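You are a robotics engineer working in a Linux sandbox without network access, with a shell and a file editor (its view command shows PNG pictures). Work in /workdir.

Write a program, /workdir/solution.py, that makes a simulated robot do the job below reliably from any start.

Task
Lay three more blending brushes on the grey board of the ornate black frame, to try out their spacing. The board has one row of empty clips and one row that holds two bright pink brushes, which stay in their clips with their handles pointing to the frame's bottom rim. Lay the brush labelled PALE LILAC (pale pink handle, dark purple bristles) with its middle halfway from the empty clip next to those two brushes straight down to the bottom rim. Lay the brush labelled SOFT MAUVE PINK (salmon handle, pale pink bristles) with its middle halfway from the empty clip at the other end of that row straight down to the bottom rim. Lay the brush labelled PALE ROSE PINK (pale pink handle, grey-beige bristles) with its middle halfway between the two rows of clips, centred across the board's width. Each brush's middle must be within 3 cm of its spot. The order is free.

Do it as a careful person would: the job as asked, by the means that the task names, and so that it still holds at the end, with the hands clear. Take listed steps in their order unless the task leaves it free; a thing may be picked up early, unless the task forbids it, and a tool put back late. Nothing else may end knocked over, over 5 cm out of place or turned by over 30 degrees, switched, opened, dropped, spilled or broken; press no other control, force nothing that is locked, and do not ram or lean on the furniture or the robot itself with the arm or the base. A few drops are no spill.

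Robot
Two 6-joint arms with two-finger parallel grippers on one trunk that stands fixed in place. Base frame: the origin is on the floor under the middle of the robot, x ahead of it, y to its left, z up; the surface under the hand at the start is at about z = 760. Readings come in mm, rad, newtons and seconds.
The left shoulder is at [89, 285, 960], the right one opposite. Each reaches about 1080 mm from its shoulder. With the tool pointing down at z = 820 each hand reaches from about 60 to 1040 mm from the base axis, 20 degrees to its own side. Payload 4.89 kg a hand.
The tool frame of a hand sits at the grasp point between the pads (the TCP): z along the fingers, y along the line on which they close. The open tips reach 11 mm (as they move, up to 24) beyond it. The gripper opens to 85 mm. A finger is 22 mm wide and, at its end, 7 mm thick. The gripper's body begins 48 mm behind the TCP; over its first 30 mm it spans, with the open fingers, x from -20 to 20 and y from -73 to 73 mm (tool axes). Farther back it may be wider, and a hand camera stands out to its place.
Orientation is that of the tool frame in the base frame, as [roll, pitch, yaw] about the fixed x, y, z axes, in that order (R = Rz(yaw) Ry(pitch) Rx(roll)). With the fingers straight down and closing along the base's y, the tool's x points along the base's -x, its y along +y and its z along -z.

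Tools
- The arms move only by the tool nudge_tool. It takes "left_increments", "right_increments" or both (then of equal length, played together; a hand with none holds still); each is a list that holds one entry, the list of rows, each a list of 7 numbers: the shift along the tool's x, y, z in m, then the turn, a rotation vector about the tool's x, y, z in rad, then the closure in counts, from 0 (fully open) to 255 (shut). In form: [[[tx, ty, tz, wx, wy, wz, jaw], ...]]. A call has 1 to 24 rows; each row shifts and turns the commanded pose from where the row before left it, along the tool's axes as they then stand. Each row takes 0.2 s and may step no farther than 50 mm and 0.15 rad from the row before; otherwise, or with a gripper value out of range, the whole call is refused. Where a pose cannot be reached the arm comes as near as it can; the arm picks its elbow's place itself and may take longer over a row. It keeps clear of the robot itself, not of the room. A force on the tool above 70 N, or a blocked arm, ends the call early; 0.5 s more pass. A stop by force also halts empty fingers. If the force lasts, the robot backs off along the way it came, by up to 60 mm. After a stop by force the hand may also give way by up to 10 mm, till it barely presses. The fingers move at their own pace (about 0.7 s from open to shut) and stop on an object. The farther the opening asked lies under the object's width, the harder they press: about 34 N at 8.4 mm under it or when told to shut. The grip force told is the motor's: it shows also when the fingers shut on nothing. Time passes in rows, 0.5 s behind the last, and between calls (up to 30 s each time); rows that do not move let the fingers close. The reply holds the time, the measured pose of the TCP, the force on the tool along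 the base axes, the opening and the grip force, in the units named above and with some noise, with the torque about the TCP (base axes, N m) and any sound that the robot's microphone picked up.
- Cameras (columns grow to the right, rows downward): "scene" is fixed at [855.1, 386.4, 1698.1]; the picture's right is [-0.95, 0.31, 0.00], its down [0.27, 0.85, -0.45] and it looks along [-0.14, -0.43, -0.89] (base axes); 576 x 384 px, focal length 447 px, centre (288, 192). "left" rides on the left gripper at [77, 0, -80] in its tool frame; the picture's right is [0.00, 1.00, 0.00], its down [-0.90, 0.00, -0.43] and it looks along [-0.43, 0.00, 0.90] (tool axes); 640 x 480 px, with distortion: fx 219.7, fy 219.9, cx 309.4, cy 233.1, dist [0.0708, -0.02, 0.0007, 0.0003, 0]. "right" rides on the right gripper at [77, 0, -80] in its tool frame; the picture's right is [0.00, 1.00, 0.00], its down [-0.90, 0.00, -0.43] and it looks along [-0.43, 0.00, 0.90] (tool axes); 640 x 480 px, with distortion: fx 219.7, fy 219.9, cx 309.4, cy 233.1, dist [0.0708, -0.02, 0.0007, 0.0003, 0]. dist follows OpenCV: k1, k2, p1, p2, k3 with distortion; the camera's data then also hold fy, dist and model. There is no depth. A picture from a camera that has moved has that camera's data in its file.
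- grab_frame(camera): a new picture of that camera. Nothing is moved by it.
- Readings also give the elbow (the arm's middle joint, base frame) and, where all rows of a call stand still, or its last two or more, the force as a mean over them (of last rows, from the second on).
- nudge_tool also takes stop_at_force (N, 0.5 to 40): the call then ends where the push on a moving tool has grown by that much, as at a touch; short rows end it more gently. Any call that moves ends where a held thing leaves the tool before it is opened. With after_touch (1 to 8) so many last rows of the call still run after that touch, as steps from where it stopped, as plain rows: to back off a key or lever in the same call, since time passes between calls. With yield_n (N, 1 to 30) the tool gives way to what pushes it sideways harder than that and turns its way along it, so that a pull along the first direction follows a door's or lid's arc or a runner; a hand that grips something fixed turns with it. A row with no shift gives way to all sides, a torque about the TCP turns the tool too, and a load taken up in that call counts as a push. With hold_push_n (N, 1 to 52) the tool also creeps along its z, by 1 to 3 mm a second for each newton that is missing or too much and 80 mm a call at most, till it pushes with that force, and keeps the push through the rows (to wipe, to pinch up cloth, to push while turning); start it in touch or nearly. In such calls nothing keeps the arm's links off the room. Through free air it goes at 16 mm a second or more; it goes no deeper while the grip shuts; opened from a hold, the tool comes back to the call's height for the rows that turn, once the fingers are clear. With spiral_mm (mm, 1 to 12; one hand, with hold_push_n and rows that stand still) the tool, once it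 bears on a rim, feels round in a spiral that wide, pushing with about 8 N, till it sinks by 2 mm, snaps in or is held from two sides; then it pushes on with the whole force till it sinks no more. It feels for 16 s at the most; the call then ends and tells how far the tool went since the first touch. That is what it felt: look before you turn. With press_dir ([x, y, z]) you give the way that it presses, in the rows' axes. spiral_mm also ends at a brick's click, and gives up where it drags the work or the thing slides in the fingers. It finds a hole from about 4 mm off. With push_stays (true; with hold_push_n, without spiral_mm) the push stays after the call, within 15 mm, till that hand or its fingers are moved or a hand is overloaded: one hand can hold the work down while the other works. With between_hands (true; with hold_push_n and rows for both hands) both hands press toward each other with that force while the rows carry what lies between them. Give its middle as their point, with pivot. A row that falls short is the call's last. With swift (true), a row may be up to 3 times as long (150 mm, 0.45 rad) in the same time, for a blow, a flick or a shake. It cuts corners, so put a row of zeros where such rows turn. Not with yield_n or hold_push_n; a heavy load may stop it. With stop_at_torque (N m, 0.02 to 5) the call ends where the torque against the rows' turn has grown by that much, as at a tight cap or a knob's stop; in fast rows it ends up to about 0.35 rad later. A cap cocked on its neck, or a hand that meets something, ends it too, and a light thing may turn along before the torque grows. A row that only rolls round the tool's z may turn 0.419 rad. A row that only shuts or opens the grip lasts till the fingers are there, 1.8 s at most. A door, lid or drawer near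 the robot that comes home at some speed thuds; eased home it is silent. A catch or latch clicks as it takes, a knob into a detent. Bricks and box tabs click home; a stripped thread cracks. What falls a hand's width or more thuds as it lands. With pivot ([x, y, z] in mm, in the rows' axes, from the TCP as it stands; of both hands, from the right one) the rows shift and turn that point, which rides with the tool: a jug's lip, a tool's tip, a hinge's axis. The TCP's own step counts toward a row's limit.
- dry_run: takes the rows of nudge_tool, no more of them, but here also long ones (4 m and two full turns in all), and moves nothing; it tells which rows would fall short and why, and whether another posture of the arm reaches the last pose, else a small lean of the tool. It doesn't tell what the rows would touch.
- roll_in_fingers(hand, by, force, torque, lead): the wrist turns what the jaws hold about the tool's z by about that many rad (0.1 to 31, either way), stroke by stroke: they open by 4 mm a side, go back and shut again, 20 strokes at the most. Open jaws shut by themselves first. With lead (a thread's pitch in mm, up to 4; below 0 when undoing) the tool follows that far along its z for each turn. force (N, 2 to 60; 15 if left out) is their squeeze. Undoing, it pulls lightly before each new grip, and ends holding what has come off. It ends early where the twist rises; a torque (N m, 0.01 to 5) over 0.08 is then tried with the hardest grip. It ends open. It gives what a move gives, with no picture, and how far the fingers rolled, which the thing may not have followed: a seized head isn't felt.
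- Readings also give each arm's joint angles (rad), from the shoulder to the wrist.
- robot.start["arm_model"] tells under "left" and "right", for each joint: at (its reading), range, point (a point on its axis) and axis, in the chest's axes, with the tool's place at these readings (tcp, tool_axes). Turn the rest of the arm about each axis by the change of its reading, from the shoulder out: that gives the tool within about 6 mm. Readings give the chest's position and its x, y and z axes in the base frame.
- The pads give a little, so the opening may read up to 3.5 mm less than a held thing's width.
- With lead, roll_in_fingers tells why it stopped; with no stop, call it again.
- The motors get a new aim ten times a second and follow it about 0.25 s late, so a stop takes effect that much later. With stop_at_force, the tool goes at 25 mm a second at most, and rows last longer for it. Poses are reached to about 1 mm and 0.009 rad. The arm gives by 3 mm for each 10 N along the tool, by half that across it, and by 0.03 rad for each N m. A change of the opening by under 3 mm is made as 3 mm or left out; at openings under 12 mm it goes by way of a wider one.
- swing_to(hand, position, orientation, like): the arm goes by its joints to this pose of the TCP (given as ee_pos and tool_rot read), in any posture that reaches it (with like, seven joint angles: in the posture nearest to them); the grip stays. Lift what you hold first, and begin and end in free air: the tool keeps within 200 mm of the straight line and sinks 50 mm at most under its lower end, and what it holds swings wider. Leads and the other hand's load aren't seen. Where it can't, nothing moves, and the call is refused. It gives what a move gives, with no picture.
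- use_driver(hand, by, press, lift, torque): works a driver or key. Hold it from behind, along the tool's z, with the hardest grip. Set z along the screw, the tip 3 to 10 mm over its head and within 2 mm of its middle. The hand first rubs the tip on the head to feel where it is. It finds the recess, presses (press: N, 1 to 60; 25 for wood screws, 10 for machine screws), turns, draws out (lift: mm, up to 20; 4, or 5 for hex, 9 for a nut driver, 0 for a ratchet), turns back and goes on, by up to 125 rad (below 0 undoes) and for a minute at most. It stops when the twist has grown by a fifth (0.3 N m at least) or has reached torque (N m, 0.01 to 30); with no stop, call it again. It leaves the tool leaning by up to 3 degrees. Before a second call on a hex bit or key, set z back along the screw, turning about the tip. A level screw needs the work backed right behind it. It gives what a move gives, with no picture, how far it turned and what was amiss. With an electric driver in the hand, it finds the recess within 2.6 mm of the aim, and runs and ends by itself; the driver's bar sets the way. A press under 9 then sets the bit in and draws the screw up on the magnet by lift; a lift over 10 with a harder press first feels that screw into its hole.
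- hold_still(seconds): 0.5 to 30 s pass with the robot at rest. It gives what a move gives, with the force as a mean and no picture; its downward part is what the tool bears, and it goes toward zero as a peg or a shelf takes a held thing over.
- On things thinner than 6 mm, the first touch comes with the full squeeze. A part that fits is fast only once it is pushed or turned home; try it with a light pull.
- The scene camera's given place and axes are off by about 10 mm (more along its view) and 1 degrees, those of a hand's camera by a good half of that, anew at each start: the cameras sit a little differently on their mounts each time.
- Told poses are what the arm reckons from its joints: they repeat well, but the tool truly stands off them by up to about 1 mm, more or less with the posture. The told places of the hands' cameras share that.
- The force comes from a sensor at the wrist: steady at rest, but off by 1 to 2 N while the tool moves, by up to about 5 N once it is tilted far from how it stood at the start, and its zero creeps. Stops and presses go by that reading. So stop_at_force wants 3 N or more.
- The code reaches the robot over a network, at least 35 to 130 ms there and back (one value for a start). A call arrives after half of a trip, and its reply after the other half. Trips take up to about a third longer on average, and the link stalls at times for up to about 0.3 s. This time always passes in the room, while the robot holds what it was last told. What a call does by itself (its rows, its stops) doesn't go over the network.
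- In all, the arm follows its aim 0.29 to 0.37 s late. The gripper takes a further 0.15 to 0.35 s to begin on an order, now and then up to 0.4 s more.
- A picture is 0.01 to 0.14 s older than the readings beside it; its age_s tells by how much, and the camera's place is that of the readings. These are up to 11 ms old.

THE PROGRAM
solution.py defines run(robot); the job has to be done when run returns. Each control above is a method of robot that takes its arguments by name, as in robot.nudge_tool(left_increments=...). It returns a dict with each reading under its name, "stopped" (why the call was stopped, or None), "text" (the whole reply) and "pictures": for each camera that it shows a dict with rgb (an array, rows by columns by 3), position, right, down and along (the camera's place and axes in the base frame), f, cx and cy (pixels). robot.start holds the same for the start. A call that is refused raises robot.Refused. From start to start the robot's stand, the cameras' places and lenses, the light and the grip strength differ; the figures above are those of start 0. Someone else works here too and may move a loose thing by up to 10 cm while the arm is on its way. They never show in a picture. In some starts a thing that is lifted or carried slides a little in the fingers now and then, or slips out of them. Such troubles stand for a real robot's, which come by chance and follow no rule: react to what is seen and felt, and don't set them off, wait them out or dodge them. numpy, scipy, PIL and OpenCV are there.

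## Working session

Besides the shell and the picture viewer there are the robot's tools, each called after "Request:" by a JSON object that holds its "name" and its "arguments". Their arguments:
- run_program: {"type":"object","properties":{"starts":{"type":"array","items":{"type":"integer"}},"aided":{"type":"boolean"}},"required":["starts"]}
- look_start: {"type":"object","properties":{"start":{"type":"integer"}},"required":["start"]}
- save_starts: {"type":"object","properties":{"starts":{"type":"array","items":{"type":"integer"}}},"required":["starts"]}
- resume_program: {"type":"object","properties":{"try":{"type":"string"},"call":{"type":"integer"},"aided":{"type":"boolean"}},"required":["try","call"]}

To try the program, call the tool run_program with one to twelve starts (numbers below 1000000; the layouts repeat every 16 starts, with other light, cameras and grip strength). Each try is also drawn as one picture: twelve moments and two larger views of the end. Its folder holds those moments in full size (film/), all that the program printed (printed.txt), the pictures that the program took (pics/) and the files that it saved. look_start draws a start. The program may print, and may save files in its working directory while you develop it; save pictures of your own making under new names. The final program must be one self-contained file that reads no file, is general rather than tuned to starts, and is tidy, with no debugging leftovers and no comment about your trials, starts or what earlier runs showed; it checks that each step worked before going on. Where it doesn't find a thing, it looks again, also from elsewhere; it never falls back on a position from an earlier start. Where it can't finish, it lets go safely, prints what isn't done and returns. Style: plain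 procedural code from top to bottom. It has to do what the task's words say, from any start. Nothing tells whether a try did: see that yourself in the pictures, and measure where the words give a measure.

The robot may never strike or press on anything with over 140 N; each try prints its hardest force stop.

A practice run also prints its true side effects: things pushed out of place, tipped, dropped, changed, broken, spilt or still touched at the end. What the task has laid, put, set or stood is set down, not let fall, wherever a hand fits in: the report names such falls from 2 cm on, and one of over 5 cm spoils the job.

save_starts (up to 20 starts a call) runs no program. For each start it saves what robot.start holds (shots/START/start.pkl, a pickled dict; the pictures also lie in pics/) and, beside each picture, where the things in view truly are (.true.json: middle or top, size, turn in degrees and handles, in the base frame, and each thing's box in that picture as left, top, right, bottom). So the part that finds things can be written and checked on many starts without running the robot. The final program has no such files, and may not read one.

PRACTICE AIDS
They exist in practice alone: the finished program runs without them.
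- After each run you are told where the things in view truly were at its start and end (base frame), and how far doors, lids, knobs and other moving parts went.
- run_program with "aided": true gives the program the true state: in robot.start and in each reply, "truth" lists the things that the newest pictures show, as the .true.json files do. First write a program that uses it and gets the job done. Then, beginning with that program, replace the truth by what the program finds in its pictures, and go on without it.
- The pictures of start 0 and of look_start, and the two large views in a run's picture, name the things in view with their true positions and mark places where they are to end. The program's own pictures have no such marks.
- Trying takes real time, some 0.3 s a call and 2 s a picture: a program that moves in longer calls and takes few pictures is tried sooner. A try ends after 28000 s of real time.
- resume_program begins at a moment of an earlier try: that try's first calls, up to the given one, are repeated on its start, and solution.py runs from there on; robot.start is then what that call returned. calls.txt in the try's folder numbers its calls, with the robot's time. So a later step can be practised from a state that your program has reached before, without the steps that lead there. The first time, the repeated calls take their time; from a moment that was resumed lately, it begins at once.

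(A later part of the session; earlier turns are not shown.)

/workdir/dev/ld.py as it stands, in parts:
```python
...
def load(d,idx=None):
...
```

```bash
cd /workdir; python3 dev/sh.py runs/008_start20 | cut -c1-150 | head -75; python3 dev/sh.py runs/008_start16 | cut -c1-150 | head -90
```

```text
== runs/008_start20
  pink ['774.4', '774.3']
36.3 measure_brush(ro) -> [866.2 224.6 765.4 -0.20 0.00 0.00] | T 866,226,772/-11/0 pic 10 n 11 
     grasp  {0 22.6 0.44 0.44 -0.00}
46.1 pick_up(ro) -> [-0.20 -0.00 24.3] | T 866,226,772/-11/0 pic 12 n 2  1.00 1.00 786.1
DROP f=-0.02 lean=-0.5
64.4 measure_brush(ro) -> [841.3 197.2 772.1 0.06 0.11 -3.14] | T 841,198,766/3/173 pic 16 n 4 
     grasp  {-38 29.8 0.42 0.31 0.49}
76.2 pick_up(ro) -> [-37.6 0.00 32.9] | T 841,198,766/3/173 pic 18 n 2  1.00 0.99 785.6
84.9 carry_and_lay(ro) -> [981.9 -10.9 780.7 -0.59 0.00 -2.66] | T 982,-11,803/-32/178 pic 19 n 1 o=19.1 0.40 798.5
91.8 measure_brush(ro) -> [984.5 -7.8 781.0 -0.53 0.06 -2.32] | T 986,-6,775/-31/173 pic 21 n 2 
     off_spot(ro) -> 9.5
     grasp  {0 22.6 0.48 0.44 0.49}
91.8 lies_flat() -> False
102.5 pick_up(ro) -> [-0.20 -0.00 21.8] | T 986,-6,775/-31/173 pic 23 n 2  0.90 0.85
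108.8 carry_and_lay(ro) -> [981.1 -11.4 781.1 -0.59 0.02 -2.65] | T 982,-11,803/-35/174 pic 24 n 1 o=12.9 0.55 798.6
115.6 measure_brush(ro) -> [985.6 -9.6 779.5 -0.56 0.11 -3.14] | T 985,-8,775/-32/173 pic 26 n 2 
     off_spot(ro) -> 5.7
     grasp  {0 22.6 0.48 0.44 0.49}
115.6 lies_flat() -> False
125.7 pick_up(ro) -> [-1.36 0.00 22.9] | T 985,-8,775/-32/173 pic 28 n 2  0.70 1.00
132.2 carry_and_lay(ro) -> [982.7 -10.5 779.3 -0.59 0.07 -2.65] | T 981,-11,803/-33/175 pic 29 n 1 o=13.2 0.51 797.4
140.2 measure_brush(ro) -> [984.7 -7.8 779.8 -0.53 0.12 -3.14] | T 985,-7,775/-30/173 pic 31 n 2 
     off_spot(ro) -> 5.7
     grasp  {0 22.6 0.48 0.44 0.49}
140.2 lies_flat() -> False
145.4 measure_brush(ma) -> [878.2 267.9 765.8 0.13 -0.02 0.00] | T 878,269,772/8/0 pic 33 n 2 
     grasp  {0 22.6 -0.02 0.00 -0.00}
156.3 pick_up(ma) -> [-0.84 -0.00 19.3] | T 878,269,772/8/0 pic 35 n 2  0.99 1.00 784.0
DROP f=0.59 lean=0.5
173.1 measure_brush(ma) -> [869.6 218.7 771.7 0.02 0.11 -3.14] | T 869,219,766/1/173 pic 39 n 4 
     grasp  {0 22.6 0.11 0.00 0.49}
183.2 pick_up(ma) -> [-0.63 -0.00 19.1] | T 869,219,766/1/173 pic 41 n 2  1.00 1.00
191.1 carry_and_lay(ma) -> [869.6 77.6 780.2 -0.36 0.00 -2.65] | T 870,79,800/-20/178 pic 42 n 1 o=12.5 1.00 797.3
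197.8 measure_brush(ma) -> [870.8 82.1 780.9 -0.34 0.12 -3.14] | T 871,83,775/-19/173 pic 44 n 2 
     off_spot(ma) -> 20.8
     grasp  {0 22.6 0.12 0.00 0.49}
197.8 lies_flat() -> False
207.5 pick_up(ma) -> [-0.70 -0.00 19.1] | T 871,83,775/-19/173 pic 46 n 2  1.00 1.00
214.1 carry_and_lay(ma) -> [869.7 78.8 780.7 -0.37 0.00 -2.66] | T 870,79,801/-21/180 pic 47 n 1 o=12.9 1.00 797.6
221.2 measure_brush(ma) -> [871.5 81.4 782.0 -0.35 0.11 -3.14] | T 871,82,775/-20/173 pic 49 n 2 
     off_spot(ma) -> 21.3
     grasp  {0 22.6 0.11 0.00 0.49}
221.2 lies_flat() -> False
230.7 pick_up(ma) -> [0.13 0.00 18.9] | T 871,82,775/-20/173 pic 51 n 2  1.00 1.00
237.3 carry_and_lay(ma) -> [870.1 78.0 781.6 -0.37 -0.00 -2.66] | T 870,80,801/-20/179 pic 52 n 1 o=12.5 1.00 798.4
244.0 measure_brush(ma) -> [871.1 82.6 780.5 -0.33 0.11 -3.14] | T 872,83,775/-19/173 pic 54 n 2 
     off_spot(ma) -> 20.9
     grasp  {0 22.6 0.11 0.00 0.49}
244.0 lies_flat() -> False
  pink ['775.2', '775.2']
278.4 measure_brush(li) -> [825.6 -228.6 764.8 0.15 -0.02 0.00] | T 825,-229,772/9/0 pic 65 n 11 
     grasp  {6 20.2 -0.02 0.00 -0.00}
288.4 pick_up(li) -> [5.9 0.00 20.8] | T 825,-229,772/9/0 pic 67 n 2  0.97 0.94 784.6
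DROP f=0.93 lean=0.5
301.5 measure_brush(li) -> [878.0 -20.6 773.1 0.16 0.01 0.00] | T 877,-21,781/9/0 pic 69 n 2 
     off_spot(li) -> 29.8
     grasp  {0 22.6 0.01 0.00 -0.00}
311.4 pick_up(li) -> [0.01 0.00 21.5] | T 877,-21,781/9/0 pic 71 n 2  1.00 0.87 793.3
317.6 carry_and_lay(li) -> [870.5 -30.6 772.8 0.29 0.00 -0.00] | T 870,-31,812/17/1 pic 72 n 1 o=12.5 0.98 794.3
323.4 measure_brush(li) -> [870.2 -31.2 772.3 0.29 -0.03 0.00] | T 870,-31,781/17/0 pic 74 n 2 
     off_spot(li) -> 19.1
     grasp  {0 22.6 -0.03 0.00 -0.00}
     off_spot(ro) -> 6.7 1.00
     off_spot(ma) -> 21.0 0.99
     off_spot(li) -> 18.4 0.94
330.7 lies_flat() -> False
330.7 lies_flat() -> False
== runs/008_start16
  pink ['774.8', '774.7']
37.5 measure_brush(ro) -> [814.9 224.6 765.8 -0.20 0.00 0.00] | T 816,226,772/-11/0 pic 10 n 11 
     grasp  {0 22.6 0.31 0.31 -0.00}
48.4 pick_up(ro) -> [0.13 -0.00 22.7] | T 816,226,772/-11/0 pic 12 n 2  0.96 0.99 786.2
DROP f=0.15 lean=-0.0
60.4 measure_brush(ro) -> [834.7 209.1 769.8 0.35 -0.02 1.57] | T 843,220,770/19/90 pic 14 n 2 
     grasp  {0 22.6 0.42 0.44 -0.49}
65.7 pick_up(ro) -> moved | T 843,220,770/19/90 pic 15 n 1  0.99
70.0 measure_brush(ro) -> [857.5 217.1 771.1 0.34 -0.04 -1.57] | T 843,220,770/19/90 pic 17 n 2 
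     grasp  {0 22.6 0.27 0.31 0.49}
75.9 pick_up(ro) -> moved | T 843,220,770/19/90 pic 18 n 1  1.00
80.8 measure_brush(ro) -> [841.7 211.6 770.8 0.34 -0.03 -1.57] | T 843,220,770/19/90 pic 20 n 2 
     grasp  {0 22.6 0.29 0.31 0.49}
95.0 pick_up(ro) -> [-1.10 -0.00 21.1] | T 843,220,770/19/90 pic 22 n 2  1.00 0.94
STOP stopped in row 7 (hand): the held thing the tool; the commanded pose is now the measured one
99.9 carry_and_lay(ro) -> [896.3 77.2 808.8 -0.26 -0.01 -1.57] | T 843,220,770/19/90 pic 22 n 0 o=22.4
124.0 measure_brush(ro) -> [816.7 144.7 782.9 3.08 0.05 -0.82] | T 867,153,785/0/94 pic 31 n 9 
     grasp  None
129.1 measure_brush(ma) -> [827.1 267.8 766.2 0.13 -0.01 0.00] | T 828,269,772/8/0 pic 33 n 2 
     grasp  {0 22.6 -0.01 0.00 -0.00}
139.6 pick_up(ma) -> [-0.06 0.00 19.2] | T 828,269,772/8/0 pic 35 n 2  0.99 0.99 784.1
STOP stopped in row 3 (hand): the held thing the tool; the commanded pose is now the measured one
DROP f=0.04 lean=-0.5
151.4 measure_brush(ma) -> [817.2 263.8 766.7 0.17 -0.01 0.00] | T 818,265,772/10/0 pic 37 n 2 
     grasp  {0 22.6 -0.01 0.00 -0.00}
161.9 pick_up(ma) -> [0.13 0.00 18.5] | T 818,265,772/10/0 pic 39 n 2  0.99 0.99 784.1
169.8 carry_and_lay(ma) -> [819.1 78.3 775.8 -0.34 -0.00 0.01] | T 816,79,812/-18/0 pic 40 n 1 o=11.5 0.96 794.3
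176.6 measure_brush(ma) -> [816.2 78.9 774.7 -0.34 -0.01 0.00] | T 818,80,781/-19/0 pic 42 n 2 
     off_spot(ma) -> 17.2
     grasp  {0 22.6 -0.01 0.00 -0.00}
  pink ['774.6', '774.8']
215.9 measure_brush(li) -> [774.9 -228.5 762.5 0.15 -0.05 0.00] | T 775,-229,772/9/0 pic 53 n 11 
     grasp  {6 20.2 -0.05 0.00 -0.00}
226.8 pick_up(li) -> [5.7 -0.00 23.6] | T 775,-229,772/9/0 pic 55 n 2  0.97 0.93 784.6
DROP f=0.47 lean=0.5
240.1 measure_brush(li) -> [785.1 -130.1 779.4 0.09 -0.09 0.82] | T 787,-136,787/6/56 pic 57 n 2 
     off_spot(li) -> 101.2
     grasp  {-38 29.8 -0.09 0.00 -0.49}
251.1 pick_up(li) -> [-38.6 -0.00 21.5] | T 787,-136,787/6/56 pic 59 n 2  0.78 0.70 802.3
STOP stopped in row 4 (hand): the held thing the tool; the commanded pose is now the measured one
255.4 carry_and_lay(li) -> [821.0 -31.2 807.4 0.35 0.00 1.58] | T 787,-136,787/6/56 pic 59 n 0 o=30.4
289.9 measure_brush(li) -> [821.0 -76.9 774.5 -3.09 0.07 -3.14] | T 803,-80,787/4/94 pic 71 n 12 
     off_spot(li) -> 42.6
     grasp  None
316.4 measure_brush(ro) -> [890.2 161.6 785.7 0.02 0.03 -1.57] | T 874,169,785/0/94 pic 76 n 5 
     grasp  {0 22.6 0.35 0.31 0.49}
321.5 pick_up(ro) -> moved | T 874,169,785/0/94 pic 77 n 1  0.99
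340.4 measure_brush(ro) -> [833.0 159.9 780.5 3.08 -0.00 -0.82] | T 874,169,785/0/94 pic 84 n 7 
     grasp  None
380.4 measure_brush(li) -> [819.0 -73.9 785.8 -0.00 0.13 -3.14] | T 803,-80,787/4/94 pic 98 n 14 
     off_spot(li) -> 39.0
     grasp  {12 18.2 0.13 0.00 0.00}
384.8 pick_up(li) -> moved | T 803,-80,787/4/94 pic 99 n 1  0.74
403.4 measure_brush(li) -> [762.7 -76.9 773.4 3.15 -0.07 -1.57] | T 803,-80,787/4/94 pic 106 n 7 
     off_spot(li) -> 65.5
     grasp  None
472.6 measure_brush(li) -> [837.4 -76.8 761.3 -0.10 -0.09 -3.14] | T 803,-80,787/4/94 pic 124 n 18 
     off_spot(li) -> 49.8
     grasp  {0 22.6 -0.09 0.00 0.49}
478.6 pick_up(li) -> moved | T 803,-80,787/4/94 pic 125 n 1  0.55
503.4 measure_brush(li) -> [752.3 -78.3 788.3 -3.03 -0.00 1.57] | T 803,-80,787/4/94 pic 134 n 9 
     grasp  None
509.3 measure_brush(ro) -> [761.7 -273.6 777.3 -3.17 0.24 0.00] | T 874,169,785/0/94 pic 136 n 2 
     grasp  None
549.6 measure_brush(ro) -> [801.7 328.1 766.9 -3.15 0.03 -3.14] | T 874,169,785/0/94 pic 147 n 11 
     grasp  None
576.5 measure_brush(li) -> [743.5 -317.7 767.2 -3.06 -0.07 -3.14] | T 803,-80,787/4/94 pic 156 n 9 
     grasp  None
633.4 measure_brush(li) -> [740.3 -78.0 787.7 -2.99 -0.03 -3.14] | T 803,-80,787/4/94 pic 167 n 11 
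     grasp  None
658.6 measure_brush(ro) -> None | T 874,169,785/0/94 pic 174 n 7 
```

```bash
cd /workdir && for s in 13 15 19; do python3 dev/sh.py runs/008_start$s | grep -v -e grasp -e off_spot -e lies_flat -e pink | sed -e 's/measure_brush/M/; s/carry_and_lay/C/; s/pick_up/P/; s/STOP stopped.*/SLIP/' -e 's/\([PC](..)\) -> \[[^]]*\]/\1/' | cut -c1-110; done; python3 - <<'E'
import pickle
L=pickle.load(open('/workdir/runs/008_start16/log.pkl','rb'))
print([(i,L[i][1]['truth'][1]['top'][:2]) for i in (55,57,58,59,60,61)])
E
```

```text
== runs/008_start13
35.6 M(ro) -> [865.8 225.8 765.5 -0.20 0.01 0.00] | T 866,226,772/-11/0 pic 10 n 11 
39.3 P(ro) -> moved | T 781,220,772/-11/0 pic 11 n 1  0.06
50.8 M(ro) -> [781.3 220.0 764.0 -0.20 0.00 0.00] | T 781,220,772/-11/0 pic 16 n 5 
61.0 P(ro) | T 781,220,772/-11/0 pic 18 n 2  0.99 0.99 785.7
DROP f=-0.00 lean=0.5
73.2 M(ro) -> [770.1 243.0 764.8 -0.29 0.00 0.00] | T 770,242,772/-16/0 pic 20 n 2 
85.5 P(ro) | T 770,242,772/-16/0 pic 22 n 2  0.99 0.99 785.7
SLIP
88.0 C(ro) | T 770,242,772/-16/0 pic 22 n 0 o=22.8
92.9 M(ro) -> [763.4 244.9 764.3 -0.30 0.00 0.00] | T 763,245,772/-16/0 pic 24 n 2 
104.7 P(ro) | T 763,245,772/-16/0 pic 26 n 2  0.99 0.99 785.6
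113.2 C(ro) | T 978,-11,813/-37/1 pic 27 n 1 o=12.4 0.60 795.7
119.0 M(ro) -> [979.9 -10.8 772.5 -0.63 -0.01 0.00] | T 979,-11,781/-36/0 pic 29 n 2 
124.8 M(ma) -> [877.5 269.8 765.1 0.13 -0.02 0.00] | T 878,269,772/8/0 pic 31 n 2 
134.2 P(ma) | T 878,269,772/8/0 pic 33 n 2  0.99 1.00 783.2
DROP f=0.99 lean=-0.0
146.7 M(ma) -> [857.2 95.7 780.6 -0.12 -0.02 0.00] | T 878,86,780/-1/84 pic 35 n 2 
157.2 P(ma) | T 878,86,780/-1/84 pic 37 n 2  0.52 0.45
173.0 C(ma) | T 889,66,809/-20/87 pic 40 n 3 o=10.0 0.00 0.00 0.00 798.2 798.0 797.9
178.9 M(ma) -> [891.5 73.5 778.3 -0.36 -0.02 1.57] | T 888,67,780/-20/84 pic 42 n 2 
188.5 P(ma) | T 888,67,780/-20/84 pic 44 n 2  1.00 1.00
195.0 C(ma) | T 867,74,810/-21/87 pic 45 n 1 o=10.0 1.00 794.5
201.1 M(ma) -> [870.5 80.5 774.6 -0.31 -0.00 0.00] | T 871,80,781/-17/0 pic 47 n 2 
236.8 M(li) -> [825.3 -228.8 764.4 0.15 -0.04 0.00] | T 825,-229,772/9/0 pic 58 n 11 
246.6 P(li) | T 825,-229,772/9/0 pic 60 n 2  0.92 0.72 784.7
DROP f=0.63 lean=-0.5
272.6 M(li) -> [805.7 -135.6 785.8 -2.85 0.15 0.00] | T 840,-111,784/24/83 pic 67 n 7 
311.3 M(li) -> [836.3 -116.8 785.4 -2.55 -0.00 -3.14] | T 840,-111,784/24/83 pic 78 n 11 
329.3 M(li) -> [807.6 -135.1 786.4 -2.84 0.18 0.00] | T 840,-111,784/24/83 pic 81 n 3 
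348.2 M(li) -> [785.0 -140.3 790.9 -2.63 0.03 0.00] | T 840,-111,784/24/83 pic 85 n 4 
397.5 M(li) -> [805.1 -134.8 786.3 -2.84 0.13 0.00] | T 840,-111,784/24/83 pic 99 n 14 
== runs/008_start15
35.6 M(ro) -> [815.9 175.2 765.3 -0.20 -0.00 0.00] | T 816,176,772/-11/0 pic 10 n 11 
45.6 P(ro) | T 816,176,772/-11/0 pic 12 n 2  0.97 0.99 786.3
DROP f=0.32 lean=0.5
65.8 M(ro) -> [855.0 200.1 768.0 0.09 0.09 2.32] | T 855,205,768/5/133 pic 16 n 4 
79.4 P(ro) | T 855,205,768/5/133 pic 18 n 2  0.87 0.93 786.2
88.8 C(ro) | T 930,-54,812/-38/89 pic 19 n 1 o=7.3 1.00 799.4
97.4 M(ro) -> [911.9 -71.1 773.6 -0.74 -0.00 0.00] | T 912,-70,781/-42/0 pic 21 n 2 
107.9 P(ro) | T 912,-70,781/-42/0 pic 23 n 2  0.91 0.99 795.1
114.1 C(ro) | T 927,-59,813/-36/1 pic 24 n 1 o=12.5 0.67 796.5
120.1 M(ro) -> [931.2 -60.9 773.8 -0.64 -0.00 0.00] | T 931,-59,781/-36/0 pic 26 n 2 
126.8 M(ma) -> [825.6 220.8 765.6 0.16 -0.01 0.00] | T 825,221,772/9/1 pic 28 n 2 
137.8 P(ma) | T 825,221,772/9/1 pic 30 n 2  0.97 0.99 783.9
DROP f=0.68 lean=-0.0
154.9 M(ma) -> [855.0 96.7 781.7 -1.26 0.10 -3.14] | T 855,97,776/-72/174 pic 34 n 4 
164.3 P(ma) | T 855,97,776/-72/174 pic 36 n 2  0.97 0.94 801.7
172.3 C(ma) | T 814,30,801/-20/177 pic 37 n 1 o=10.9 1.00 799.1
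178.9 M(ma) -> [819.8 32.6 780.2 -0.33 0.12 -3.14] | T 820,33,775/-19/173 pic 39 n 2 
188.3 P(ma) | T 820,33,775/-19/173 pic 41 n 2  1.00 0.97
195.0 C(ma) | T 819,29,802/-21/179 pic 42 n 1 o=12.9 1.00 796.6
202.7 M(ma) -> [820.0 31.9 780.6 -0.36 0.11 -3.14] | T 820,32,775/-20/173 pic 44 n 2 
213.0 P(ma) | T 820,32,775/-20/173 pic 46 n 2  1.00 1.00
219.8 C(ma) | T 819,29,801/-21/178 pic 47 n 1 o=12.9 1.00 796.7
226.7 M(ma) -> [821.0 32.8 780.3 -0.35 0.11 -3.14] | T 821,33,775/-20/173 pic 49 n 2 
261.9 M(li) -> [776.4 -279.3 763.1 0.15 -0.04 0.00] | T 775,-279,772/9/0 pic 60 n 11 
272.3 P(li) | T 775,-279,772/9/0 pic 62 n 2  0.96 0.94 785.4
DROP f=0.07 lean=-0.0
283.2 M(li) -> [763.1 -265.7 764.5 0.17 -0.02 0.00] | T 762,-266,772/10/0 pic 64 n 2 
295.1 P(li) | T 762,-266,772/10/0 pic 66 n 2  1.00 1.00 784.9
303.3 C(li) | T 820,-80,811/17/1 pic 67 n 1 o=14.9 0.95 795.4
310.2 M(li) -> [820.5 -79.9 772.6 0.29 -0.03 0.00] | T 820,-79,781/17/0 pic 69 n 2 
== runs/008_start19
35.7 M(ro) -> [815.4 226.1 766.1 -0.20 0.00 0.00] | T 816,226,772/-11/0 pic 10 n 11 
46.0 P(ro) | T 816,226,772/-11/0 pic 12 n 2  0.99 1.00 786.5
SLIP
DROP f=0.92 lean=0.5
57.4 M(ro) -> [802.7 229.1 765.7 -0.20 -0.00 0.00] | T 803,229,772/-11/0 pic 14 n 2 
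69.5 P(ro) | T 803,229,772/-11/0 pic 16 n 2  0.97 1.00 786.5
77.9 C(ro) | T 929,-9,812/-35/1 pic 17 n 1 o=12.5 0.79 797.2
83.7 M(ro) -> [931.7 -9.0 774.6 -0.60 -0.01 0.00] | T 932,-9,781/-34/0 pic 19 n 2 
89.5 M(ma) -> [827.2 269.4 765.7 0.13 -0.03 0.00] | T 828,269,772/8/0 pic 21 n 2 
99.5 P(ma) | T 828,269,772/8/0 pic 23 n 2  0.99 1.00 784.6
SLIP
DROP f=0.36 lean=0.5
111.0 M(ma) -> [821.7 269.0 766.2 0.13 -0.01 0.00] | T 822,268,772/7/0 pic 25 n 2 
121.2 P(ma) | T 822,268,772/7/0 pic 27 n 2  0.97 0.95 784.1
128.6 C(ma) | T 819,79,812/-21/4 pic 28 n 1 o=17.9 1.00 793.7
134.5 M(ma) -> [818.6 80.7 775.5 -0.37 -0.00 0.00] | T 820,80,781/-21/0 pic 30 n 2 
169.2 M(li) -> [774.7 -228.8 763.6 0.15 -0.04 0.00] | T 775,-229,772/9/0 pic 41 n 11 
178.9 P(li) | T 775,-229,772/9/0 pic 43 n 2  0.96 0.94 785.7
DROP f=0.84 lean=-0.0
190.7 M(li) -> [799.7 -87.3 780.7 0.50 -0.06 0.82] | T 807,-75,786/22/37 pic 45 n 2 
195.8 P(li) -> moved | T 807,-75,786/22/37 pic 46 n 1  0.76
261.6 M(li) -> [787.3 -92.8 782.8 0.46 -0.08 -1.57] | T 807,-75,786/22/37 pic 70 n 24 
271.3 P(li) | T 807,-75,786/22/37 pic 72 n 2  0.53 0.51 804.1
280.1 C(li) | T 820,-25,811/17/82 pic 74 n 2 o=9.6 0.63 0.63 802.4
307.7 M(li) -> [809.4 -42.3 777.5 -2.94 0.02 0.00] | T 824,-28,782/15/36 pic 83 n 9 
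[(55, [796.0, -32.0]), (57, [796.0, -32.0]), (58, [796.0, -32.0]), (59, [796.0, -32.0]), (60, [804.0, -17.0]), (61, [804.0, -17.0])]
```

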